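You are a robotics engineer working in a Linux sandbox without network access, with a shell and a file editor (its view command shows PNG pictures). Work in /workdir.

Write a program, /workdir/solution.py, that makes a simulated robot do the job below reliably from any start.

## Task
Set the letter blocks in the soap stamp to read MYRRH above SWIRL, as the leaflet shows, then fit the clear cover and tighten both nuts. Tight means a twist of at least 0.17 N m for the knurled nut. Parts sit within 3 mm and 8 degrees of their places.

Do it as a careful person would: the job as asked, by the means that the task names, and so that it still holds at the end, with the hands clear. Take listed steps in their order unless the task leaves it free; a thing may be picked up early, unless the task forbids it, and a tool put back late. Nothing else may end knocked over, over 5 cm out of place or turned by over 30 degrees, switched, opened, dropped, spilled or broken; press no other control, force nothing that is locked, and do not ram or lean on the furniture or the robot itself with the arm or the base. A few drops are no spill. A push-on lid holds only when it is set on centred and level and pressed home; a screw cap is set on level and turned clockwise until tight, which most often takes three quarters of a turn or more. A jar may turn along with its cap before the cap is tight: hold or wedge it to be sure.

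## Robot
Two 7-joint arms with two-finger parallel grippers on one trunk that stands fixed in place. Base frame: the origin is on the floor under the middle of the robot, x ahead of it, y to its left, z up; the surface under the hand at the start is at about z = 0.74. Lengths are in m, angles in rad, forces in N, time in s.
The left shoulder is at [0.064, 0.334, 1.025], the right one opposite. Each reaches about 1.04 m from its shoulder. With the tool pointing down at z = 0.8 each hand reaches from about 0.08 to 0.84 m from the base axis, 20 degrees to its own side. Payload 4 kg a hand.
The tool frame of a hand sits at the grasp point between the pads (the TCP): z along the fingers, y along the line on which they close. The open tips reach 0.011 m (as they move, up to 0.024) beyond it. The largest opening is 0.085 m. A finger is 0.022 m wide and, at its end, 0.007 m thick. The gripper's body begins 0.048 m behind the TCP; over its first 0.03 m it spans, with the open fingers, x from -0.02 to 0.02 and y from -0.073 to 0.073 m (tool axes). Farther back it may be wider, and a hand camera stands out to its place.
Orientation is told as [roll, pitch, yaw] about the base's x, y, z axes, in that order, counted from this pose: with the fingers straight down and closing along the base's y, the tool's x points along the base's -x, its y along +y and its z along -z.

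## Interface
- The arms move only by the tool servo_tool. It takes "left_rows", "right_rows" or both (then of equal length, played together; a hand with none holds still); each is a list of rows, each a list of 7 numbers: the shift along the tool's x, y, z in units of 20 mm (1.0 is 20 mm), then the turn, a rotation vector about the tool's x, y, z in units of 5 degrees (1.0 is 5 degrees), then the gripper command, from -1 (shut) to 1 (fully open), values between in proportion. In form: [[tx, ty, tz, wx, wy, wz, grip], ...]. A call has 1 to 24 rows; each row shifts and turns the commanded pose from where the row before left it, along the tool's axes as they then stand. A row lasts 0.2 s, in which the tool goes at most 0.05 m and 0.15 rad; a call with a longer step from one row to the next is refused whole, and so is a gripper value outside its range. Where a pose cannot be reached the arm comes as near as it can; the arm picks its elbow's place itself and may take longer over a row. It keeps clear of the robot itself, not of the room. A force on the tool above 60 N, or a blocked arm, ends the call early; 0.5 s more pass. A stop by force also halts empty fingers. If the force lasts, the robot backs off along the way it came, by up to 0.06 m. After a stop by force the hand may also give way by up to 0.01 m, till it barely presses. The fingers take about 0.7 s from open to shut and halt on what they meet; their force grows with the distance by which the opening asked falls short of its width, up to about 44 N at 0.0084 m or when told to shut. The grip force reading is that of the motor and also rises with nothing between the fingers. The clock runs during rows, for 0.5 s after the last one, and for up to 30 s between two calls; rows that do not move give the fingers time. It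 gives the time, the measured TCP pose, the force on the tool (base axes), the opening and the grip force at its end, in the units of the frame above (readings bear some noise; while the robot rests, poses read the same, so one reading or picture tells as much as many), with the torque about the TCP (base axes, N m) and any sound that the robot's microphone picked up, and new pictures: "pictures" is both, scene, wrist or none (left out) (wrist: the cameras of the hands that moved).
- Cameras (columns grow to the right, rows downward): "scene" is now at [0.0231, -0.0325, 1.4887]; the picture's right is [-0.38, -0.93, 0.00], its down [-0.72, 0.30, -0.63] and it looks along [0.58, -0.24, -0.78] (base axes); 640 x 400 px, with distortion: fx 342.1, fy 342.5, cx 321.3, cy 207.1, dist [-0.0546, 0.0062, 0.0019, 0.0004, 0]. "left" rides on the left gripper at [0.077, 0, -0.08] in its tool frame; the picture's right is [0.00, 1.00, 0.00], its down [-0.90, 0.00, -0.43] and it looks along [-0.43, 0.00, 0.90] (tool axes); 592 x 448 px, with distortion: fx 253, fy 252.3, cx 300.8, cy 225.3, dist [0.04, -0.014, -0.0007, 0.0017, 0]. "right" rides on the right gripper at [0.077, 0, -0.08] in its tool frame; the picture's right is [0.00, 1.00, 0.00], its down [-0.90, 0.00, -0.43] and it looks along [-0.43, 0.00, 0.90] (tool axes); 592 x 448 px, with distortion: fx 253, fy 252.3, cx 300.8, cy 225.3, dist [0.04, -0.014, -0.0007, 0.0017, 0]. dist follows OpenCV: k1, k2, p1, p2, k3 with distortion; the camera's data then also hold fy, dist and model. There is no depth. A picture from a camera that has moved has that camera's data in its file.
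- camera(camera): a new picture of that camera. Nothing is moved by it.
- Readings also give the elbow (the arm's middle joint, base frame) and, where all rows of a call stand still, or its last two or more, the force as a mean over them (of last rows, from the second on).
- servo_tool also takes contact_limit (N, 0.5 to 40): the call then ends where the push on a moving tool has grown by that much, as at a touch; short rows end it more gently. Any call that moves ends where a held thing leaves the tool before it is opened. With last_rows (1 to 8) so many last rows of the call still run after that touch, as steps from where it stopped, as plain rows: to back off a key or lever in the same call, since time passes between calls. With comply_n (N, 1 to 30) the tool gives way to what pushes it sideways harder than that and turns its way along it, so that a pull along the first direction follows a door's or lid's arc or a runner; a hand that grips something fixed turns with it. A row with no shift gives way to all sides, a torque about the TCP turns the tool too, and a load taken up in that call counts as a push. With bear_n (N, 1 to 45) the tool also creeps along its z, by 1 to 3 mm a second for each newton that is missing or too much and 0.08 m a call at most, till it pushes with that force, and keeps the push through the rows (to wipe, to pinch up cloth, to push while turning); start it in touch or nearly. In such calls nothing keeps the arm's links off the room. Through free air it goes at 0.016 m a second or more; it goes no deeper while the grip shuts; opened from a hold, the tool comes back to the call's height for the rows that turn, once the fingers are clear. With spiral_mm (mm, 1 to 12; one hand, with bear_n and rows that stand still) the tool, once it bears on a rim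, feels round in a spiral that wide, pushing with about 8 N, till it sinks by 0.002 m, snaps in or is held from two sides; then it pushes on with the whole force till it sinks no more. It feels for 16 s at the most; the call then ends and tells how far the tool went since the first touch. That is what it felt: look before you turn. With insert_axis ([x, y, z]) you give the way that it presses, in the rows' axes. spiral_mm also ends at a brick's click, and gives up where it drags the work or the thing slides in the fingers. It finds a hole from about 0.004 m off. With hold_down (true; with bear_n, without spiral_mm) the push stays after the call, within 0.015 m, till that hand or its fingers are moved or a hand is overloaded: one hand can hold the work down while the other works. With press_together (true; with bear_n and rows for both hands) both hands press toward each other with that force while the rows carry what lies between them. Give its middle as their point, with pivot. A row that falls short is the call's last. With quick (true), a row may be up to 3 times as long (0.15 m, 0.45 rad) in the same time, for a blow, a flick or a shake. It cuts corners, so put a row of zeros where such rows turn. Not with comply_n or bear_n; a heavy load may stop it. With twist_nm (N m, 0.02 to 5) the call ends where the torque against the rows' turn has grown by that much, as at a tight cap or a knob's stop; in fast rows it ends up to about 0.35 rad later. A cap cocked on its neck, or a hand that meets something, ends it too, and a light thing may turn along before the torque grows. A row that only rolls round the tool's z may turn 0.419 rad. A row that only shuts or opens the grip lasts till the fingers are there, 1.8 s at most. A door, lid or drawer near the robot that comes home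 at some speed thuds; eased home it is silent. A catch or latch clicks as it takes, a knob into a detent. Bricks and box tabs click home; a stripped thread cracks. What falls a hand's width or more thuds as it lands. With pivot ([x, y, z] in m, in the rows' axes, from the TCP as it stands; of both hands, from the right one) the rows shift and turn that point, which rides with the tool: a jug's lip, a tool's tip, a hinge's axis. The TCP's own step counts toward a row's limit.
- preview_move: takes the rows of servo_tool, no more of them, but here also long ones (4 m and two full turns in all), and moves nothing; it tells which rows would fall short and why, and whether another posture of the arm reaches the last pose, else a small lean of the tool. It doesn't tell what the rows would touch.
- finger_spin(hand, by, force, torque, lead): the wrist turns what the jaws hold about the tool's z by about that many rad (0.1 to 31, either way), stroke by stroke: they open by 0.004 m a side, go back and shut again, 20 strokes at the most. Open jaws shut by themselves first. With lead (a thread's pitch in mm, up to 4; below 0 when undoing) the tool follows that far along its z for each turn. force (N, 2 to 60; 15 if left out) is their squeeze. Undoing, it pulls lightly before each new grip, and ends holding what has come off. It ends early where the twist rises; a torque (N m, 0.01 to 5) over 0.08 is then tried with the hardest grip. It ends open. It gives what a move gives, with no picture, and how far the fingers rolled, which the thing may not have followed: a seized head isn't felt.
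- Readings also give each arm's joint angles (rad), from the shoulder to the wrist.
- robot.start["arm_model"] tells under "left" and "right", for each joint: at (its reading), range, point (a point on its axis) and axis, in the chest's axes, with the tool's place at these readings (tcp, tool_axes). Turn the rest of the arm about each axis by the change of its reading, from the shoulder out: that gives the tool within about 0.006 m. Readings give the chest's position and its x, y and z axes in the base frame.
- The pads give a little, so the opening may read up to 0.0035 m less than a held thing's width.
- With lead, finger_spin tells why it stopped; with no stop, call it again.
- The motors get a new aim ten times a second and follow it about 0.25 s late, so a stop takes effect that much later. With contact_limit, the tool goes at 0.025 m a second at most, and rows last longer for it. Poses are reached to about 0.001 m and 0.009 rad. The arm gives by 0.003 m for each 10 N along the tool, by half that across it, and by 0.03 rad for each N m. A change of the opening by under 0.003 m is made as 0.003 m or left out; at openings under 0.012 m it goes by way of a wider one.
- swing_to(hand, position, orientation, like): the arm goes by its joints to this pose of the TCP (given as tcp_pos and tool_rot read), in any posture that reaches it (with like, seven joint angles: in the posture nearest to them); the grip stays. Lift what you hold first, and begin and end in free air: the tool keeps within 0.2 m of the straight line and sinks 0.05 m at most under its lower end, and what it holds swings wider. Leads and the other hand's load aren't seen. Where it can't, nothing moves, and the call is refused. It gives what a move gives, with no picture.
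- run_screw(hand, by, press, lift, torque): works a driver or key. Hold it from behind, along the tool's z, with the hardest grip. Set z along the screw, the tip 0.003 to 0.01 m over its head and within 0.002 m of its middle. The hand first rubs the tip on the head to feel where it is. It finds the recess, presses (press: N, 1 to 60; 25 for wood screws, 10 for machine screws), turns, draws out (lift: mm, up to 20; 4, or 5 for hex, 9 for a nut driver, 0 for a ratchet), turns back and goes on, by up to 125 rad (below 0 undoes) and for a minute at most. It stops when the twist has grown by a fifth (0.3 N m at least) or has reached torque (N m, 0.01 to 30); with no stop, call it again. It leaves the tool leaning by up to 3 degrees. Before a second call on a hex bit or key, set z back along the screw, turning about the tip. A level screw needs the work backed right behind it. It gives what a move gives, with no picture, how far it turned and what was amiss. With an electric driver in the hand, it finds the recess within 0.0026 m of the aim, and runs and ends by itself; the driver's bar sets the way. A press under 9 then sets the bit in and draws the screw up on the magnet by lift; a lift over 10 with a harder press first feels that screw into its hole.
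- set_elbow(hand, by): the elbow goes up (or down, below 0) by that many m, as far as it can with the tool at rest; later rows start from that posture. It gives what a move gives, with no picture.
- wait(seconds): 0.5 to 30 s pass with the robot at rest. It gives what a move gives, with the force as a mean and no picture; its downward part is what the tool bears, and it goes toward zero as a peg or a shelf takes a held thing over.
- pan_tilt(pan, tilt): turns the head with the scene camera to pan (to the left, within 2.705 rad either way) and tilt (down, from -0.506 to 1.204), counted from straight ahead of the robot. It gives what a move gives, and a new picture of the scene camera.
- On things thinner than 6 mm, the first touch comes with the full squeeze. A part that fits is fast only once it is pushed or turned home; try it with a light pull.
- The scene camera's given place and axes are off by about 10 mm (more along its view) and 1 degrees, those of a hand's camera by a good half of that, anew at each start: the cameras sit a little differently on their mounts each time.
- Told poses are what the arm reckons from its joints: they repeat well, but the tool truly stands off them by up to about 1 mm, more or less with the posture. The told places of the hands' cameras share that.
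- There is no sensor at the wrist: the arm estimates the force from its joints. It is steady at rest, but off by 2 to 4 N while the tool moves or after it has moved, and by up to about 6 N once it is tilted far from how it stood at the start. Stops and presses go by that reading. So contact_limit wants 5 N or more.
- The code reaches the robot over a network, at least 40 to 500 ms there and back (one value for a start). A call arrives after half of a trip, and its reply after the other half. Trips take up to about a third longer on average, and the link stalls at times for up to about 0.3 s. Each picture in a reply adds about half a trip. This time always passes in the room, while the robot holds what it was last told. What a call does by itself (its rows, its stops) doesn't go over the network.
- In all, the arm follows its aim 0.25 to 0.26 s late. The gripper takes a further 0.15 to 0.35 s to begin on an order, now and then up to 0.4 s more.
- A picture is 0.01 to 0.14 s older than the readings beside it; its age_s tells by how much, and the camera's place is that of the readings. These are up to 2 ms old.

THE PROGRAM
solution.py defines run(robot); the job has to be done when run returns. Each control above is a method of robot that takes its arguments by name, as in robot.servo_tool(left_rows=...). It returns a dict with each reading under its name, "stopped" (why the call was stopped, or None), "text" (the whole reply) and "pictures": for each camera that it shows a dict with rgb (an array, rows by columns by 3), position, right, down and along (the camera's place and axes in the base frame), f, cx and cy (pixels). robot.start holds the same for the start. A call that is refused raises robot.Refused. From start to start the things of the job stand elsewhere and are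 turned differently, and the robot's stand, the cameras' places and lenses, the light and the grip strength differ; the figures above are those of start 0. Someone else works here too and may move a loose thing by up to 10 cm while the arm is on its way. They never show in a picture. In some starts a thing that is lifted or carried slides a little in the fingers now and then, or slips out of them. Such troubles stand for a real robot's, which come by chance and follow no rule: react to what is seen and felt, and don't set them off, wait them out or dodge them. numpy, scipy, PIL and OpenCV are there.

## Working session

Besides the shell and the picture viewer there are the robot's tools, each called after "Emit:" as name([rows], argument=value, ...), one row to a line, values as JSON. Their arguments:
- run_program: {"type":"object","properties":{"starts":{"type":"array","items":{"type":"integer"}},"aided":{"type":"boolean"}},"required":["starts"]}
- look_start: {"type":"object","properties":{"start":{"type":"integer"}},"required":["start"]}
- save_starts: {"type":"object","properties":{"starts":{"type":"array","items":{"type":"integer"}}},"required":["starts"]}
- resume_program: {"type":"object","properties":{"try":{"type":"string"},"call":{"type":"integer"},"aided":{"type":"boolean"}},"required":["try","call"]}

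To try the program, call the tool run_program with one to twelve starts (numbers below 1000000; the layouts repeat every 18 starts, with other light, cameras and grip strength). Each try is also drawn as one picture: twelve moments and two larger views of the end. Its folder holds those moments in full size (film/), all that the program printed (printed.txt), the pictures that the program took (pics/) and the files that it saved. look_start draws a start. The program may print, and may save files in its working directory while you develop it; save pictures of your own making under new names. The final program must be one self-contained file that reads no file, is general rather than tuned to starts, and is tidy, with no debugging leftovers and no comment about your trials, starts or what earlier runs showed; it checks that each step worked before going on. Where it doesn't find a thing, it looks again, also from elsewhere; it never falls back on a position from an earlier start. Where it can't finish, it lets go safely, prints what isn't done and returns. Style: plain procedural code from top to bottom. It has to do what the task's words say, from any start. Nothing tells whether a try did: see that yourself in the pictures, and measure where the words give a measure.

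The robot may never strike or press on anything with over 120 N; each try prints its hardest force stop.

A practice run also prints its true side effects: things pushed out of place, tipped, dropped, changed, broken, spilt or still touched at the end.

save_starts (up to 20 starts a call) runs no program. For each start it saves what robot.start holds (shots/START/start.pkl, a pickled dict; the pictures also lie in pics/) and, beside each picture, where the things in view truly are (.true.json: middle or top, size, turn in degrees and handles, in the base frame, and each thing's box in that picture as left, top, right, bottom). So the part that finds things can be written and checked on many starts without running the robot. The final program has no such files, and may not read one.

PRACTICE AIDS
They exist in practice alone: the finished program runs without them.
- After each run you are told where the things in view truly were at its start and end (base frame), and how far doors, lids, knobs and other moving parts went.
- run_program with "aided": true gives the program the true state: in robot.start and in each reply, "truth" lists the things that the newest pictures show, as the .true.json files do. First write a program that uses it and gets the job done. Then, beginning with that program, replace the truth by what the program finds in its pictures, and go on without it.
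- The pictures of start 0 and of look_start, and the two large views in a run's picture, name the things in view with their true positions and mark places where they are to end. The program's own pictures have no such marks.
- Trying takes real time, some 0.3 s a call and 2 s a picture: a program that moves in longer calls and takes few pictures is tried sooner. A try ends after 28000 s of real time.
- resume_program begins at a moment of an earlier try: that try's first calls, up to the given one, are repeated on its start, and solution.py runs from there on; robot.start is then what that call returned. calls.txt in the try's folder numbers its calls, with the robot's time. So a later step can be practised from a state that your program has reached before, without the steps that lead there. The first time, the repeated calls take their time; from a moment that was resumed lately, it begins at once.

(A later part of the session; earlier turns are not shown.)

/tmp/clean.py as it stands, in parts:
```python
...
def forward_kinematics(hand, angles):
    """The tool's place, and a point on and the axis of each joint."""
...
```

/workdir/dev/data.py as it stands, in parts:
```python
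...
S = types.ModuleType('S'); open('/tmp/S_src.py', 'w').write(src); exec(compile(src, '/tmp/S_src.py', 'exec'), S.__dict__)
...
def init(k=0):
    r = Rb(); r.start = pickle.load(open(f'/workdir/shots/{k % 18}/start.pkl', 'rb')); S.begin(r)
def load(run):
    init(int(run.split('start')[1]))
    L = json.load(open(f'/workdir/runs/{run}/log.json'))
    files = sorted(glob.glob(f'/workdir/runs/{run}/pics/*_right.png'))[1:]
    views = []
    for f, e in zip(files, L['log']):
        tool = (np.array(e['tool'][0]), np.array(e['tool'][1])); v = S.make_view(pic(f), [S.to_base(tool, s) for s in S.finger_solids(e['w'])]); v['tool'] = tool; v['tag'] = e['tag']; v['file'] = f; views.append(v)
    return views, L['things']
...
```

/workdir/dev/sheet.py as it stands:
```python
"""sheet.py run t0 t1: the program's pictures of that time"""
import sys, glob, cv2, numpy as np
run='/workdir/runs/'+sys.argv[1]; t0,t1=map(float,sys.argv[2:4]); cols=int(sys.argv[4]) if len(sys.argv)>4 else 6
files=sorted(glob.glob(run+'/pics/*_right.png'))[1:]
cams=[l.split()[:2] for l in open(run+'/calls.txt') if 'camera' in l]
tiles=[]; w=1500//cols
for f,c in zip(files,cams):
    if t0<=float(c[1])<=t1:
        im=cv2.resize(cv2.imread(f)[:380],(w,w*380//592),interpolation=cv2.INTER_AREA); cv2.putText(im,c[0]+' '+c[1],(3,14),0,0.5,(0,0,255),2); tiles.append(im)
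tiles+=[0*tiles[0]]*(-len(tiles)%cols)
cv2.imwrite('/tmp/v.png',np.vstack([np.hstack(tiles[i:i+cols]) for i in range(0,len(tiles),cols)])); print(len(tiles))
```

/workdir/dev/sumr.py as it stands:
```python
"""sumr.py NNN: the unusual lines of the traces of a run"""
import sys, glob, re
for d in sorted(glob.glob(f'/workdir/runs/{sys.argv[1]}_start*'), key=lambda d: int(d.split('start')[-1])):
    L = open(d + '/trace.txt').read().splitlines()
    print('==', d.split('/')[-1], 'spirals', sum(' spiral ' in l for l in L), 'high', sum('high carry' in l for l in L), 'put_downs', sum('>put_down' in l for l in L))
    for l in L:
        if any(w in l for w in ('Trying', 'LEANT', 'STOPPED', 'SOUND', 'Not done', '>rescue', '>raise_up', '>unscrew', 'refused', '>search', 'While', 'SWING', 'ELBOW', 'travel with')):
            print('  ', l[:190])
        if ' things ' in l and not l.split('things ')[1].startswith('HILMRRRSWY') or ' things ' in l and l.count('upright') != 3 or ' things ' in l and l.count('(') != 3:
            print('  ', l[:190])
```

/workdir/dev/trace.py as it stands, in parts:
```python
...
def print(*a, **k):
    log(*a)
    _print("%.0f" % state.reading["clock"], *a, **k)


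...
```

```bash
cd /workdir && python3 dev/sumr.py 049 | grep -v "Trying again.*slipped\|>raise_up\|travel with\|SOUND" | cut -c1-220 | head -80; awk '$1>790 && $1<930' runs/049_start82/trace.txt | cut -c1-220
```

```text
== 049_start73 spirals 1 high 0 put_downs 10
     130.0 STOPPED stopped in row 22 (right hand): the held thing left the tool; the commanded pose is now the measured one [0.5743, -0.504, 0.8117]
     140.6 >search ('find_stamp', array([ 0.468, -0.24 ,  0.758]))
     418.9 >search ('find_stamp', array([ 0.469, -0.239,  0.758]))
     641.9 STOPPED stopped in row 8 (right hand): the held thing left the tool; the commanded pose is now the measured one [0.6276, -0.2482, 0.7944]
     649.4 >search ('find_stamp', array([ 0.469, -0.239,  0.758]))
     736.8 >search ('find_stamp', array([ 0.385, -0.22 ,  0.758]))
== 049_start82 spirals 1 high 0 put_downs 12
     120.7 >search ('find_stamp', array([ 0.669, -0.226,  0.758]))
     205.1 >search ('find_stamp', array([ 0.669, -0.226,  0.758]))
     322.6 >search ('find_stamp', array([ 0.669, -0.226,  0.758]))
     427.6 >search ('find_stamp', array([ 0.669, -0.226,  0.758]))
     431.7 >rescue ('block', array([ 0.65 , -0.232,  0.851]))
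     520.4 >search ('find_stamp', array([ 0.669, -0.226,  0.758]))
     802.6 >search ('find_stamp', array([ 0.385, -0.22 ,  0.758]))
     820.3 swing refused: it found no way there; nothing moved
     820.3 Trying again to tighten nut 1: the hand did not get to the part.
     826.3 >search ('find_stamp', array([ 0.385, -0.22 ,  0.758]))
     844.5 swing refused: it found no way there; nothing moved
     844.5 Trying again to tighten nut 1: the hand did not get to the part.
     850.5 >search ('find_stamp', array([ 0.385, -0.22 ,  0.758]))
     898.3 swing refused: it found no way there; nothing moved
     898.3 Trying again to tighten nut 1: the hand did not get to the part.
     904.2 >search ('find_stamp', array([ 0.385, -0.22 ,  0.758]))
     922.3 swing refused: it found no way there; nothing moved
     922.3 Trying again to tighten nut 1: the hand did not get to the part.
     928.3 >search ('find_stamp', array([ 0.385, -0.22 ,  0.758]))
     976.7 swing refused: it found no way there; nothing moved
     976.7 Trying again to tighten nut 1: the hand did not get to the part.
     982.7 >search ('find_stamp', array([ 0.385, -0.22 ,  0.758]))
    1000.7 swing refused: it found no way there; nothing moved
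    1000.7 Trying again to tighten nut 1: the hand did not get to the part.
    1006.5 >search ('find_stamp', array([ 0.385, -0.22 ,  0.758]))
    1054.2 swing refused: it found no way there; nothing moved
    1054.2 Trying again to tighten nut 1: the hand did not get to the part.
    1054.2 Not done, as it could not tighten nut 1. Still to do: tighten nut 1, and the steps after it.
== 049_start83 spirals 2 high 1 put_downs 11
     131.4 >search ('find_stamp', array([ 0.587, -0.299,  0.758]))
     171.6 Trying again to set Y in socket 2: the fingers did not close on the part as they should.
     176.9 >search ('find_stamp', array([ 0.588, -0.298,  0.758]))
     361.2 STOPPED stopped in row 7 (right hand): the held thing left the tool; the commanded pose is now the measured one [0.7108, -0.4144, 0.8046]
     376.2 >search ('find_stamp', array([ 0.585, -0.3  ,  0.758]))
     449.8 >search ('find_stamp', array([ 0.586, -0.299,  0.758]))
     597.7 >search ('find_stamp', array([ 0.586, -0.3  ,  0.758]))
     823.3 >search ('find_stamp', array([ 0.585, -0.3  ,  0.758]))
     945.7 >search ('find_stamp', array([ 0.385, -0.22 ,  0.758]))
== 049_start86 spirals 2 high 0 put_downs 5
     156.0 >search ('find_stamp', array([ 0.486, -0.232,  0.758]))
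     269.8 >search ('find_stamp', array([ 0.486, -0.232,  0.758]))
     394.9 >search ('find_stamp', array([ 0.486, -0.231,  0.758]))
     473.1 >search ('find_stamp', array([ 0.487, -0.231,  0.758]))
     526.3 >search ('find_stamp', array([ 0.486, -0.231,  0.758]))
     594.0 >search ('find_stamp', array([ 0.486, -0.231,  0.758]))
== 049_start88 spirals 0 high 0 put_downs 4
     199.0 >search ('find_stamp', array([ 0.579, -0.26 ,  0.758]))
     392.8 Trying again to set R in socket 9: the fingers did not close on the part as they should.
     399.4 >search ('find_stamp', array([ 0.579, -0.26 ,  0.758]))
== 049_start118 spirals 0 high 4 put_downs 12
     170.9 >search ('find_stamp', array([ 0.668, -0.226,  0.758]))
     216.1 Trying again to set R in socket 4: the fingers did not close on the part as they should.
     222.0 >search ('find_stamp', array([ 0.668, -0.226,  0.758]))
     328.9 >search ('find_stamp', array([ 0.668, -0.226,  0.758]))
     391.5 swing refused: it found no way there; nothing moved
     391.5 SWING low 0.732 leaflet -0.001 right [ 0.578 -0.357  0.877] [ 0.574 -0.376  0.841] travel
     391.5 swing refused: it found no way there; nothing moved
     397.2 swing refused: it found no way there; nothing moved
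     397.2 swing refused: it found no way there; nothing moved
     402.2 swing refused: it found no way there; nothing moved
     402.2 SWING low 0.737 leaflet 0.066 right [ 0.579 -0.365  0.876] [ 0.556 -0.376  0.841] travel
     402.2 swing refused: it found no way there; nothing moved
     437.3 STOPPED stopped (right hand): the arm was blocked (upper arm on something outside); the commanded pose is now the measured one [0.5607, -0.4171, 0.8622]
     437.3 LEANT the right upper arm leant on something, up to 65 N swing swing travel [0.5607, -0.4171, 0.8622] [-0.171, 0.672, -1.66]
     437.3 LEANT stopped (right hand): the arm was blocked (upper arm on something outside); the commanded pose is now the measured one swing swing travel [0.5607, -0.4171, 0.8622] [-0.171, 0.6
     441.4 Trying again to set S in socket 6: the hand did not get to the part.
     449.4 >search ('find_stamp', array([ 0.668, -0.226,  0.758]))
     462.9 STOPPED stopped (right hand): the arm was blocked (upper arm on something outside); the commanded pose is now the measured one [0.5602, -0.4171, 0.8616]
     462.9 LEANT the right upper arm leant on something, up to 57 N swing swing travel [0.5602, -0.4171, 0.8616] [-0.168, 0.668, -1.663]
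     462.9 LEANT stopped (right hand): the arm was blocked (upper arm on something outside); the commanded pose is now the measured one swing swing travel [0.5602, -0.4171, 0.8616] [-0.168, 0.6
     466.9 Trying again to set S in socket 6: the hand did not get to the part.
     474.9 >search ('find_stamp', array([ 0.668, -0.226,  0.758]))
  794.1 FORCED DROP nut [ 0.45  -0.134  0.791] rel [ 86. -65.  21.]
  797.9 Trying again to tighten nut 1: the part slipped out of the fingers.
  802.6 nut [ 0.4465 -0.1202  0.7523] rim 96 [0.56, 0.64, 0.99, 0.47]
  802.6 >search ('find_stamp', array([ 0.385, -0.22 ,  0.758]))
  809.6 >tighten_nut 
  809.6 >raise_up nut  rim [ 0.4465 -0.1202  0.7523] 96 s0.99
  812.8 nut [0.2734 0.0256 0.7523] rim -87 [0.52, 0.61, 0.67, 0.36]
  812.8 nut [ 0.4463 -0.1201  0.7523] rim 96 [0.54, 0.56, 0.89, 0.45]
  812.8 >take nut  rim [ 0.4463 -0.1201  0.7523] 96 s0.89 turn 0.00 lean 0.87 room 0.019
  820.3 swing refused: it found no way there; nothing moved
  820.3 Trying again to tighten nut 1: the hand did not get to the part.
  826.3 nut [ 0.4465 -0.1204  0.7523] rim 96 [0.56, 0.63, 1.0, 0.46]
  826.3 >search ('find_stamp', array([ 0.385, -0.22 ,  0.758]))
  833.4 >tighten_nut 
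  833.4 >raise_up nut  rim [ 0.4465 -0.1204  0.7523] 96 s1.00
  836.6 nut [ 0.4462 -0.1204  0.7523] rim 96 [0.53, 0.56, 0.9, 0.43]
  836.6 >take nut  rim [ 0.4462 -0.1204  0.7523] 96 s0.90 turn 0.00 lean 0.87 room 0.019
  844.5 swing refused: it found no way there; nothing moved
  844.5 Trying again to tighten nut 1: the hand did not get to the part.
  850.5 nut [ 0.4466 -0.12    0.7523] rim 96 [0.55, 0.63, 0.99, 0.46]
  850.5 >search ('find_stamp', array([ 0.385, -0.22 ,  0.758]))
  857.7 >tighten_nut 
  857.7 >raise_up nut  rim [ 0.4466 -0.12    0.7523] 96 s0.99
  860.9 nut [ 0.4464 -0.1202  0.7523] rim 96 [0.54, 0.56, 0.89, 0.43]
  860.9 >take nut  rim [ 0.4464 -0.1202  0.7523] 96 s0.89 turn 0.00 lean 0.00 room 0.009
  874.6 >put_down nut
  876.2 carried 3 0 [-0.2  0.1 -0. ] 0.005 [ 0.7  0.7  0.3  1.8 -0.3  0.6 -1.8]
  887.7 nut [0.2732 0.0383 0.7523] rim -84 [0.51, 0.54, 0.64, 0.35]
  887.7 nut [ 0.4437 -0.0997  0.7523] rim 90 [0.54, 0.56, 0.93, 0.45]
  887.7 >raise_up nut  rim [ 0.4437 -0.0997  0.7523] 89 s0.93
  890.3 nut [0.2734 0.0391 0.7523] rim -84 [0.52, 0.53, 0.65, 0.36]
  890.3 nut [ 0.4442 -0.0996  0.7523] rim 90 [0.55, 0.55, 0.92, 0.45]
  890.3 >take nut  rim [ 0.4442 -0.0996  0.7523] 89 s0.92 turn 0.00 lean 0.87 room 0.042
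  898.3 swing refused: it found no way there; nothing moved
  898.3 Trying again to tighten nut 1: the hand did not get to the part.
  904.2 nut [ 0.4445 -0.0994  0.7523] rim 90 [0.56, 0.55, 0.96, 0.49]
  904.2 >search ('find_stamp', array([ 0.385, -0.22 ,  0.758]))
  911.3 >tighten_nut 
  911.3 >raise_up nut  rim [ 0.4445 -0.0994  0.7523] 89 s0.96
  914.4 nut [0.2734 0.0395 0.7523] rim -90 [0.53, 0.6, 0.68, 0.38]
  914.4 nut [ 0.444  -0.0997  0.7523] rim 90 [0.55, 0.56, 0.92, 0.46]
  914.4 >take nut  rim [ 0.444  -0.0997  0.7523] 89 s0.92 turn 0.00 lean 0.87 room 0.042
  922.3 swing refused: it found no way there; nothing moved
  922.3 Trying again to tighten nut 1: the hand did not get to the part.
  928.3 nut [ 0.4443 -0.0994  0.7523] rim 90 [0.56, 0.54, 0.96, 0.49]
  928.3 >search ('find_stamp', array([ 0.385, -0.22 ,  0.758]))
```

```bash
cd /workdir && awk '$1>400 && $1<520' runs/049_start118/trace.txt | cut -c1-220
```

```text
  402.2 swing refused: it found no way there; nothing moved
  402.2 SWING low 0.737 leaflet 0.066 right [ 0.579 -0.365  0.876] [ 0.556 -0.376  0.841] travel
  402.2 swing refused: it found no way there; nothing moved
  402.2 travel with glides [('rise', 0.049), ('travel', 0.03)] False
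  407.7 carried 18 0 [-0.8  0.1  0.1] 0.003 [ 1.   1.3  1.2  1.5  2.6 -1.  -1.4]
  429.4 travel with glides [('travel', 0.03), ('travel', 0.03)] True
  429.4 >raise_up block  side [ 0.5648 -0.3643  0.7475] -89 s0.97
  431.5 >take block  face [ 0.5647 -0.3643  0.749 ] -88 s0.97 turn 0.00 lean 0.87 room 0.009
  437.3 STOPPED stopped (right hand): the arm was blocked (upper arm on something outside); the commanded pose is now the measured one [0.5607, -0.4171, 0.8622]
  437.3 LEANT the right upper arm leant on something, up to 65 N swing swing travel [0.5607, -0.4171, 0.8622] [-0.171, 0.672, -1.66]
  437.3 LEANT stopped (right hand): the arm was blocked (upper arm on something outside); the commanded pose is now the measured one swing swing travel [0.5607, -0.4171, 0.8622] [-0.171, 0.672, -1.66]
  441.4 Trying again to set S in socket 6: the hand did not get to the part.
  449.4 >search ('find_stamp', array([ 0.668, -0.226,  0.758]))
  452.3 >set_block S
  454.9 refit 1.0 [0.0001 0.0002]
  454.9 check 5 None
  454.9 >raise_up block  face [ 0.5644 -0.3644  0.749 ] -89 s0.97
  456.8 >take block  face [ 0.5646 -0.3646  0.749 ] -89 s0.94 turn 0.00 lean 0.87 room 0.010
  462.9 STOPPED stopped (right hand): the arm was blocked (upper arm on something outside); the commanded pose is now the measured one [0.5602, -0.4171, 0.8616]
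  462.9 LEANT the right upper arm leant on something, up to 57 N swing swing travel [0.5602, -0.4171, 0.8616] [-0.168, 0.668, -1.663]
  462.9 LEANT stopped (right hand): the arm was blocked (upper arm on something outside); the commanded pose is now the measured one swing swing travel [0.5602, -0.4171, 0.8616] [-0.168, 0.668, -1.663]
  466.9 Trying again to set S in socket 6: the hand did not get to the part.
  474.9 >search ('find_stamp', array([ 0.668, -0.226,  0.758]))
  477.8 >set_block S
  480.6 refit 1.0 [0.0002 0.0003]
  480.6 check 5 None
  480.6 >raise_up block  face [ 0.5643 -0.3643  0.749 ] -89 s0.98
  482.4 >take block  face [ 0.5646 -0.3645  0.749 ] -89 s0.98 turn 3.14 lean 0.00 room 0.035
  494.3 >put_down block
  496.6 carried 6 0 [ 0.1  0.1 -0.3] 0.003 [ 0.2  0.8  0.4  1.6 -0.4  0.8 -1.7]
  509.4 >raise_up block  face [ 0.5654 -0.3597  0.749 ] -119 s0.98
  511.0 >take block  face [ 0.5654 -0.3596  0.749 ] -119 s0.98 turn 0.00 lean 0.87 room 0.010
```

```bash
cd /workdir && cat dev/res.py; cat dev/t71.py; cat dev/t72.py; python3 dev/res.py runs/049_start118 437.3; grep -n "swing_to" runs/049_start118/calls.txt | awk -F'[ :]+' '{print}' | sed -n '1,3p'; awk '{print}' runs/049_start118/calls.txt | cut -c1-260 | grep -n " 43[0-9]\.\| 42[0-9]\." | head -20
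```

```text
"""res.py run clock [extra files]: builds solution.py to go on from a dumped state; prints the call number"""
import sys, glob, base64, subprocess
run, clock = sys.argv[1], float(sys.argv[2])
f = min(glob.glob(f'/workdir/runs/{run}/state_*.pkl'), key=lambda f: abs(float(f[-10:-4]) - clock)); clock = float(f[-10:-4])
call = [l.split()[0] for l in open(f'/workdir/runs/{run}/calls.txt') if l[0].isdigit() and float(l.split()[1]) <= clock + 0.06][-1]
open('/tmp/resume.py', 'w').write('''

import base64 as _b64
def begin(robot):
    vars(state).update({"misses": 0, "looks_left": 160, **_pickle.loads(_zlib.decompress(_b64.b64decode(%r)))})
    state.robot = robot
def get_to_know_the_table(): pass
_park = park
def park(hand):
    globals()["park"] = _park
''' % base64.b64encode(open(f, 'rb').read()).decode())
subprocess.run(['/workdir/dev/mk.sh', '/tmp/resume.py'] + sys.argv[3:]); print(run, clock, 'call', call)
from data import *
import itertools, math
init(10); MM=0.001; st=S.state
st.body=S.level_place(0.6,-0.1,0.758,0); st.leaflets=[]; st.things=[]
def arm_clear(q,corner):
    pl,p,_=S.forward_kinematics('right',q)
    seg=lambda a,b: a+np.linspace(0,1,12)[:,None]*(b-a)
    d=lambda P: np.linalg.norm((P[:,:2]-corner).clip(0),axis=1).min()
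    return d(seg(p[1],p[3])), d(seg(p[3],p[5])), d(seg(p[5],p[6])), d(S.to_base(pl,np.vstack(S.hand_solids(0.04))))
def look_place(point,aslant=0.0):
    toward = S.heading(S.shoulder("right") - point)
    for n,(short, lean, turn) in enumerate(itertools.product((aslant, -aslant, 0.07, -0.07, 0.12), (0.2, 0.45), (0.0, 0.8, -0.8))):
        rotation = S.tool_frame(toward + turn, lean)
        camera = np.r_[point[:2], S.TABLE + 0.21] + short * S.about_z(toward)[:, 0]
        q=S.find_posture('right',[(camera - rotation @ S.CAMERA_MOUNT, rotation)])
        if q is not None: return n,q
    return -1,None
if __name__=='__main__':
  print('survey')
  for wider in (False,True):
    for pl in S.survey_places(wider):
        q=S.find_posture('right',[pl])
        if q is None or pl[0][1]<-0.4: print(pl[0][:2], None if q is None else np.round(arm_clear(q,(0.25,-0.5)),3))
  for corner in ((-1,-1),(0.25,-0.5)):
    S.SHELF_CORNER=corner
    print('corner',corner,': look option / share of yaws with upright grasp / any grasp')
    for x in (0.27,0.3,0.33,0.36,0.4,0.45):
        row=[]
        for y in (-0.35,-0.42,-0.5,-0.58,-0.66,-0.74,-0.8):
            n,_=look_place(np.array([x,y,0.77])); a=b=0
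            for yaw in np.radians((0,30,60,90,120,150)):
                t=S.make_thing('block',S.level_place(x,y,0.7685,yaw),letter='R'); st.things=[t]
                a+=S.best_grasp(t,S.upright_grasps(t)) is not None; b+=S.any_grasp(t) is not None
            row.append('%2d/%d/%d'%(n,a,b))
        print(x,'  '.join(row))
from t71 import *
rng=np.random.default_rng(0)
st.reading['right_width']=0.03
pool=[('survey',S.find_posture('right',[p])) for w in (0,1) for p in S.survey_places(w)]
pool.append(('park',S.find_posture('right',[(np.array([0.38,-0.42,1.03]),S.tool_frame(math.pi))])))
for i in range(150):
    x,y=rng.uniform(0.33,0.75),rng.uniform(-0.72,-0.1)
    pool.append(('look',look_place(np.array([x,y,0.77]))[1]))
    t=S.on_the_table(S.make_thing('block',S.level_place(x,y,0.7685,rng.uniform(-3.14,3.14)),rest='upright' if i%2 else 'side')); st.things=[t]
    g=S.best_grasp(t,S.upright_grasps(t)) if i%2 else S.tipping_grasp(t,0.003)
    if g: pool.append(('upright' if i%2 else 'tip',S.find_posture('right',[S.watch_place(g),g.tool,S.raised(g.tool,0.07)])))
pool=[p for p in pool if p[1] is not None]
print(len(pool),sum(p[0]=='tip' for p in pool), 'static', np.min([arm_clear(q,(0.25,-0.5)) for _,q in pool],0).round(3))
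res=[]
detour0=S.find_posture('right',[(np.array([0.5,S.shoulder('right')[1],0.96]),S.tool_frame(math.pi))])
for i in range(2500):
    a,b=[pool[j] for j in rng.integers(len(pool),size=2)]
    if i%3==0: b=[p for p in pool if p[0]=='tip'][rng.integers(sum(p[0]=='tip' for p in pool))]
    legs=[(a[1],b[1])]
    if S.swept('right',a[1],b[1])[:,2].min()<S.SAFE_HEIGHT-0.004:
        d=detour0.copy(); d[6]=(a[1][6]+b[1][6])/2; legs=[(a[1],d),(d,b[1])]
    c=np.min([arm_clear(q,(0.25,-0.5)) for u,v in legs for q in np.linspace(u,v,12)],0)
    res.append((c,a[0],b[0],len(legs)))
C=np.array([r[0] for r in res])
print(np.percentile(C,[0,0.5,2,10],axis=0).round(3))
for k in range(4):
    for j in np.argsort(C[:,k])[:3]: print(k,res[j][0].round(3),res[j][1:])
1:1 8.1 s swing_to
2:2 15.0 s swing_to
4:4 17.5 s swing_to
214:214 426.2 s swing_to
215:215 429.4 s swing_to
216:216 429.5 s camera
217:217 431.5 s swing_to
218:218 431.6 s camera
219:219 433.2 s servo_tool
220:220 437.3 s swing_toTraceback (most recent call last):
  File "/workdir/dev/res.py", line 4, in <module>
    f = min(glob.glob(f'/workdir/runs/{run}/state_*.pkl'), key=lambda f: abs(float(f[-10:-4]) - clock)); clock = float(f[-10:-4])
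ValueError: min() iterable argument is empty
```

```bash
cd /workdir && cat > solution.py <<'E'
import pickle
def run(robot):
    print(robot.start["text"][:1500])
    r = robot.pan_tilt(pan=-1.2, tilt=0.6)
E
ls runs/049_start118 | head -20; python3 dev/sheet.py runs/049_start118 425 445 3; ls runs/049_start118/film
```

```text
calls.txt
film
film.png
looks.pkl
pics
printed.txt
solution.py
state_0066.3.pkl
state_0121.8.pkl
state_0146.8.pkl
state_0173.5.pkl
state_0202.9.pkl
state_0225.7.pkl
state_0279.1.pkl
state_0309.3.pkl
state_0331.7.pkl
state_0452.3.pkl
state_0477.8.pkl
state_0570.8.pkl
state_0598.6.pkl
00_0s.png
01_40s.png
02_100s.png
03_146s.png
04_207s.png
05_324s.png
06_449s.png
07_697s.png
08_819s.png
09_979s.png
10_1224s.png
11_1481s.pngTraceback (most recent call last):
  File "/workdir/dev/sheet.py", line 5, in <module>
    cams=[l.split()[:2] for l in open(run+'/calls.txt') if 'camera' in l]
                                 ~~~~^^^^^^^^^^^^^^^^^^
FileNotFoundError: [Errno 2] No such file or directory: '/workdir/runs/runs/049_start118/calls.txt'
```

Emit:
resume_program(try="049_start118", call=220)

```text
start 118: the program ran to its end; ended at 438 s after 1 calls; force stops 0; side effects: none; picture: runs/050_start118/film.png
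truly, at the start (base frame, m): stamp body middle [0.668, -0.226, 0.768], turned -85.0 degrees; letter m block middle [0.661, 0.082, 0.754], turned -22.0 degrees; letter y block middle [0.573, -0.256, 0.754], turned 165.0 degrees; letter r block middle [0.84, -0.175, 0.754], turned -127.0 degrees; letter r block middle [0.553, -0.171, 0.754], turned 179.0 degrees; letter h block middle [0.529, 0.062, 0.754], turned -170.0 degrees; letter s block middle [0.602, -0.425, 0.754], turned 49.0 degrees; letter w block middle [0.544, -0.463, 0.754], turned 46.0 degrees; letter i block middle [0.655, -0.337, 0.754], turned -153.0 degrees; letter r block middle [0.718, -0.593, 0.754], turned 27.0 degrees; letter l block middle [0.773, -0.082, 0.754], turned -64.0 degrees; stamp cover middle [0.763, -0.25, 0.755], turned -87.0 degrees; knurled nut middle [0.476, -0.057, 0.748], turned 168.0 degrees; knurled nut middle [0.847, -0.096, 0.748], turned -94.0 degrees; letter u block middle [0.66, -0.432, 0.759], turned -90.0 degrees; letter t block middle [0.66, -0.386, 0.759], turned -90.0 degrees
truly, at the end (base frame, m): stamp body middle [0.668, -0.226, 0.768], turned -85.0 degrees; letter m block middle [0.683, -0.192, 0.76], turned -86.0 degrees; letter y block middle [0.685, -0.208, 0.76], turned -86.0 degrees; letter r block middle [0.687, -0.241, 0.76], turned -85.0 degrees; letter r block middle [0.686, -0.225, 0.76], turned -85.0 degrees; letter h block middle [0.688, -0.257, 0.76], turned -86.0 degrees; letter s block middle [0.564, -0.358, 0.747], turned -90.0 degrees; letter w block middle [0.544, -0.463, 0.754], turned 46.0 degrees; letter i block middle [0.655, -0.337, 0.754], turned -153.0 degrees; letter r block middle [0.718, -0.593, 0.754], turned 27.0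 degrees; letter l block middle [0.773, -0.082, 0.754], turned -64.0 degrees; stamp cover middle [0.763, -0.25, 0.755], turned -87.0 degrees; knurled nut middle [0.476, -0.057, 0.748], turned 168.0 degrees; knurled nut middle [0.847, -0.096, 0.748], turned -94.0 degrees; letter t block middle [0.66, -0.386, 0.759], turned -90.0 degrees; letter u block middle [0.66, -0.432, 0.759], turned -90.0 degrees
clock: 436.5
left_tcp_pos: [0.3804, 0.2998, 1.0304]
left_tool_rot: [-0.002, 0.0, -3.142]
left_wrist_force: [1.4, -1.9, -2.5]
left_torque: [0.22, 0.21, -0.02]
left_width: 0.0851
left_grasp_force: 0.1
left_joint angles: [0.33, 0.054, 0.253, 1.857, -0.014, 1.23, -0.073]
left_elbow: [0.0849, 0.327, 1.4451]
right_tcp_pos: [0.5, -0.3347, 0.9641]
right_tool_rot: [0.0, 0.003, -1.868]
right_wrist_force: [1.2, 0.6, 2.0]
right_torque: [-0.04, 0.25, -0.01]
right_width: 0.0262
right_grasp_force: 0.1
right_joint angles: [0.199, 0.389, 0.302, 1.658, -0.129, 1.112, 1.412]
right_elbow: [0.219, -0.3039, 1.4129]
chest position: [-0.0, 0.0001, 1.0248]
chest axes: [[1.0, 0.0, 0.0], [0.0, 1.0, 0.0], [0.0, 0.0, 1.0]]
head pan, tilt: [-0.304, 0.883]
```

Emit:
resume_program(try="049_start118", call=221)

```text
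start 118: the program ran to its end; ended at 442 s after 1 calls; force stops 0; side effects: none; picture: runs/051_start118/film.png
truly, at the start (base frame, m): stamp body middle [0.668, -0.226, 0.768], turned -85.0 degrees; letter m block middle [0.661, 0.082, 0.754], turned -22.0 degrees; letter y block middle [0.573, -0.256, 0.754], turned 165.0 degrees; letter r block middle [0.84, -0.175, 0.754], turned -127.0 degrees; letter r block middle [0.553, -0.171, 0.754], turned 179.0 degrees; letter h block middle [0.529, 0.062, 0.754], turned -170.0 degrees; letter s block middle [0.602, -0.425, 0.754], turned 49.0 degrees; letter w block middle [0.544, -0.463, 0.754], turned 46.0 degrees; letter i block middle [0.655, -0.337, 0.754], turned -153.0 degrees; letter r block middle [0.718, -0.593, 0.754], turned 27.0 degrees; letter l block middle [0.773, -0.082, 0.754], turned -64.0 degrees; stamp cover middle [0.763, -0.25, 0.755], turned -87.0 degrees; knurled nut middle [0.476, -0.057, 0.748], turned 168.0 degrees; knurled nut middle [0.847, -0.096, 0.748], turned -94.0 degrees; letter u block middle [0.66, -0.432, 0.759], turned -90.0 degrees; letter t block middle [0.66, -0.386, 0.759], turned -90.0 degrees
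truly, at the end (base frame, m): stamp body middle [0.668, -0.226, 0.768], turned -85.0 degrees; letter m block middle [0.683, -0.192, 0.76], turned -86.0 degrees; letter y block middle [0.685, -0.208, 0.76], turned -86.0 degrees; letter r block middle [0.687, -0.241, 0.76], turned -85.0 degrees; letter r block middle [0.686, -0.225, 0.76], turned -85.0 degrees; letter h block middle [0.688, -0.257, 0.76], turned -86.0 degrees; letter s block middle [0.564, -0.358, 0.747], turned -90.0 degrees; letter w block middle [0.544, -0.463, 0.754], turned 46.0 degrees; letter i block middle [0.655, -0.337, 0.754], turned -153.0 degrees; letter l block middle [0.773, -0.082, 0.754], turned -64.0 degrees; stamp cover middle [0.763, -0.25, 0.755], turned -87.0 degrees; knurled nut middle [0.476, -0.057, 0.748], turned 168.0 degrees; knurled nut middle [0.847, -0.096, 0.748], turned -94.0 degrees; letter u block middle [0.66, -0.432, 0.759], turned -90.0 degrees; letter t block middle [0.66, -0.386, 0.759], turned -90.0 degrees; letter holder middle [0.688, -0.455, 0.748], turned -90.0 degrees
clock: 440.5
left_tcp_pos: [0.3803, 0.2995, 1.0304]
left_tool_rot: [-0.002, 0.0, -3.142]
left_wrist_force: [1.0, -1.3, -1.9]
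left_torque: [0.09, 0.25, 0.04]
left_width: 0.0851
left_grasp_force: 0.1
left_joint angles: [0.33, 0.054, 0.251, 1.857, -0.014, 1.23, -0.073]
left_elbow: [0.0849, 0.327, 1.4451]
right_tcp_pos: [0.5566, -0.4204, 0.8589]
right_tool_rot: [-0.197, 0.639, -1.695]
right_wrist_force: [-0.7, 0.6, 1.3]
right_torque: [-0.26, 0.18, 0.05]
right_width: 0.0262
right_grasp_force: 0.1
right_joint angles: [-0.304, 0.951, 0.363, 1.223, -0.737, 1.578, 2.327]
right_elbow: [0.386, -0.4389, 1.2669]
the right upper arm leant on something, up to 22 N
chest position: [-0.0, 0.0001, 1.0248]
chest axes: [[1.0, 0.0, 0.0], [0.0, 1.0, 0.0], [0.0, 0.0, 1.0]]
head pan, tilt: [-0.304, 0.883]
stops so far: 1
stopped (right hand): the arm was blocked (upper arm on something outside); the commanded pose is now the measured one
```

```bash
cd /workdir && ls runs/051_start118/pics runs/051_start118/film
```

```text
runs/051_start118/film:
00_432s.png
01_432s.png
02_432s.png
03_442s.png
04_442s.png
05_442s.png
06_442s.png
07_442s.png
08_442s.png
09_442s.png
10_442s.png
11_442s.png

runs/051_start118/pics:
263_scene.json
263_scene.png
```

View /workdir/runs/051_start118/film.png

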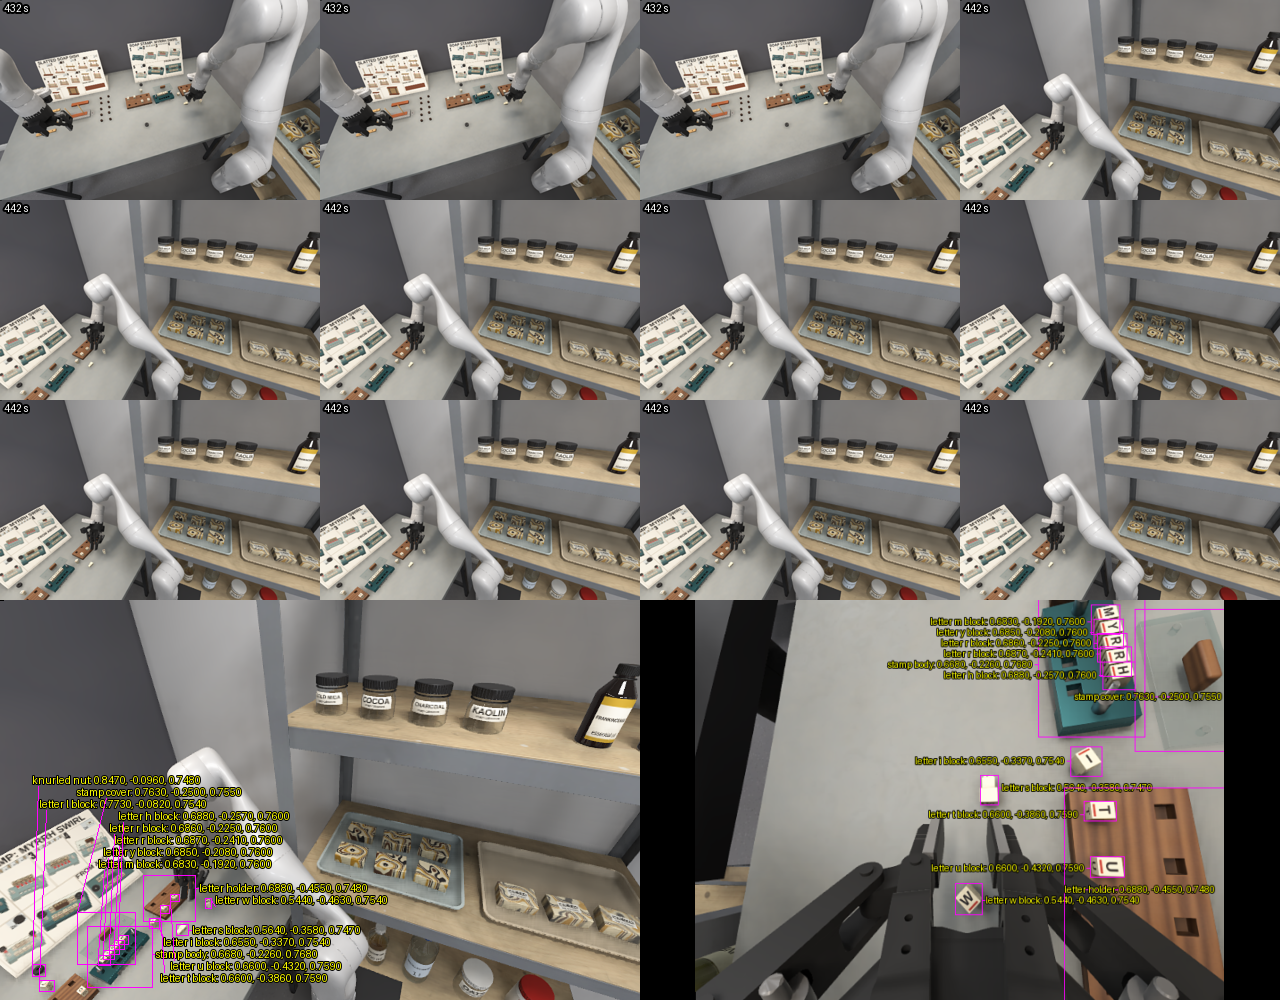

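View /workdir/runs/051_start118/pics/263_scene.png

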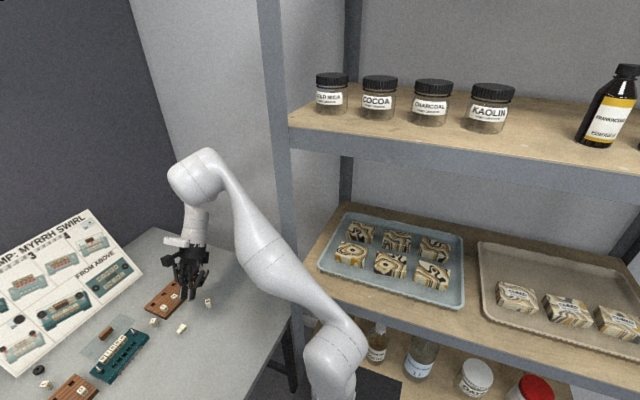

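```bash
cd /workdir && cat runs/051_start118/pics/263_scene.json; cat dev/data.py | head -50
```

```text
{"position": [-0.0194, -0.094, 1.5161], "right": [-0.9321, -0.3623, 0.0], "down": [-0.2046, 0.5263, -0.8253], "along": [0.299, -0.7693, -0.5647], "f": 275.3, "cx": 321.3, "cy": 207.1, "fy": 275.7, "dist": [-0.0546, 0.0062, 0.0019, 0.0004, 0], "model": "radial", "age_s": 0.043}import sys, json, glob, pickle, time, types
sys.path.insert(0, '/workdir/dev'); from lv import *
import os
src = ''.join(open(f).read() for f in sorted(glob.glob('/workdir/src/p*.py'))) + '\ndef log(*a): print(*a)\n'
S = types.ModuleType('S'); open('/tmp/S_src.py', 'w').write(src); exec(compile(src, '/tmp/S_src.py', 'exec'), S.__dict__)
class Rb: pass
def init(k=0):
    r = Rb(); r.start = pickle.load(open(f'/workdir/shots/{k % 18}/start.pkl', 'rb')); S.begin(r)
def load(run):
    init(int(run.split('start')[1]))
    L = json.load(open(f'/workdir/runs/{run}/log.json'))
    files = sorted(glob.glob(f'/workdir/runs/{run}/pics/*_right.png'))[1:]
    views = []
    for f, e in zip(files, L['log']):
        tool = (np.array(e['tool'][0]), np.array(e['tool'][1])); v = S.make_view(pic(f), [S.to_base(tool, s) for s in S.finger_solids(e['w'])]); v['tool'] = tool; v['tag'] = e['tag']; v['file'] = f; views.append(v)
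    return views, L['things']
RUNS = sorted(os.path.basename(p) for p in glob.glob('/workdir/runs/*') if os.path.exists(p + '/log.json'))
def calibrated(run):
    views, T = load(run)
    me, z, leaf = pickle.load(open(f'/workdir/runs/{run}/cal.pkl', 'rb'))
    me = np.r_[me, 0]
    S.state.errors, S.state.calibrated, S.state.leaflets = me, True, leaf
    return [S.aim_view(v, me) for v in views], T
def looks(run):
    """views of a traced run, with what the program knew then"""
    init(int(run.split('start')[1]))
    L = pickle.load(open(f'/workdir/runs/{run}/looks.pkl', 'rb'))
    files = sorted(glob.glob(f'/workdir/runs/{run}/pics/*_right.png'))
    files = files[len(files) - len(L):]
    for e, f in zip(L, files): e['file'] = f
    return L
def view_of(e):
    st = S.state
    st.calibrated = True
    st.body, st.filled, st.covered, st.nutted = e['body'], e['filled'], e['covered'], e['nutted']
    p = pic(e['file'])
    if 'errors' in e:
        st.errors, st.things, st.leaflets, st.load = e['errors'], list(e['things']), e['leaflets'], e['load']
        p['position'] = e['told'][0]; blinds = e['blinds']
    else:
        st.errors = np.r_[e['mount'], 0]; blinds = [S.to_base(e['tool'], s) for s in S.finger_solids(e['width'])]
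    v = S.make_view(p, blinds); v['tool'] = e['tool']
    return v
```

```bash
cd /workdir/dev && cat > t73.py <<'E'
import json, numpy as np, cv2
from data import *
c=json.load(open('/workdir/runs/051_start118/pics/263_scene.json'))
K=np.array([[c['f'],0,c['cx']],[0,c['fy'],c['cy']],[0,0,1]]);R=np.array([c['right'],c['down'],c['along']]).T;P=np.array(c['position'])
def ray(u,v):
    x=cv2.undistortPoints(np.array([[[u,v]]],float),K,np.array(c['dist']))[0,0]; return R@np.r_[x,1]
def proj(p):
    return cv2.projectPoints(((np.array(p,float)-P)@R).reshape(-1,3),np.zeros(3),np.zeros(3),K,np.array(c['dist']))[0][:,0]
img=cv2.imread('/workdir/runs/051_start118/pics/263_scene.png'); k=2.5
img=cv2.resize(img,None,fx=k,fy=k,interpolation=cv2.INTER_CUBIC)
for u,v in ((257,0),(280,0),(268,100),(287,100),(277,200),(297,200)):
    r=ray(u,v); print((u,v),'x at y=-0.45,-0.5,-0.55',[round(P[0]+r[0]/r[1]*(y-P[1]),3) for y in (-0.45,-0.5,-0.55)])
# shelf top front edges
for name,zs,pts in (('mid',(0.93,0.94,0.95),((310,292),(450,335),(630,385))),('top',(1.3,1.34,1.38),((290,127),(450,143),(635,175)))):
  for z in zs:
    print(name,z,[ (P+ray(u,v)*(z-P[2])/ray(u,v)[2])[:2].round(3) for u,v in pts])
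init(10)
q=np.array([-0.304,0.951,0.363,1.223,-0.737,1.578,2.327])
pl,p,a=S.forward_kinematics('right',q); print(p.round(3),a.round(2))
for x in proj(p): cv2.circle(img,tuple((x*k).astype(int)),5,(0,0,255),-1)
for z in np.arange(0.8,1.5,0.05):
    cv2.circle(img,tuple((proj([0.25,-0.5,z])[0]*k).astype(int)),3,(0,255,0),-1)
cv2.circle(img,tuple((proj([0.12,-0.646,0.966])[0]*k).astype(int)),5,(255,0,255),-1)
cv2.imwrite('/tmp/v.png',img[:,:1300])
E
python3 t73.py
```

```text
(257, 0) x at y=-0.45,-0.5,-0.55 [np.float64(0.204), np.float64(0.235), np.float64(0.267)]
(280, 0) x at y=-0.45,-0.5,-0.55 [np.float64(0.172), np.float64(0.199), np.float64(0.226)]
(268, 100) x at y=-0.45,-0.5,-0.55 [np.float64(0.202), np.float64(0.233), np.float64(0.264)]
(287, 100) x at y=-0.45,-0.5,-0.55 [np.float64(0.171), np.float64(0.197), np.float64(0.224)]
(277, 200) x at y=-0.45,-0.5,-0.55 [np.float64(0.204), np.float64(0.235), np.float64(0.267)]
(297, 200) x at y=-0.45,-0.5,-0.55 [np.float64(0.164), np.float64(0.19), np.float64(0.215)]
mid 0.93 [array([ 0.177, -0.517]), array([-0.168, -0.519]), array([-0.523, -0.528])]
mid 0.94 [array([ 0.173, -0.51 ]), array([-0.166, -0.512]), array([-0.514, -0.52 ])]
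mid 0.95 [array([ 0.17 , -0.503]), array([-0.163, -0.505]), array([-0.505, -0.513])]
top 1.3 [array([ 0.292, -0.684]), array([-0.075, -0.718]), array([-0.402, -0.696])]
top 1.34 [array([ 0.234, -0.574]), array([-0.065, -0.602]), array([-0.331, -0.585])]
top 1.38 [array([ 0.177, -0.465]), array([-0.054, -0.487]), array([-0.261, -0.473])]
[[ 0.06  -0.33   0.896]
 [ 0.058 -0.335  1.025]
 [ 0.22  -0.392  1.147]
 [ 0.386 -0.438  1.267]
 [ 0.525 -0.549  1.157]
 [ 0.594 -0.607  1.103]
 [ 0.574 -0.506  0.971]] [[ 0.    0.    1.  ]
 [ 0.3   0.95  0.  ]
 [-0.78  0.24 -0.58]
 [ 0.48  0.83 -0.29]
 [-0.65  0.55  0.52]
 [ 0.75  0.58  0.33]
 [ 0.12 -0.6   0.79]]
```

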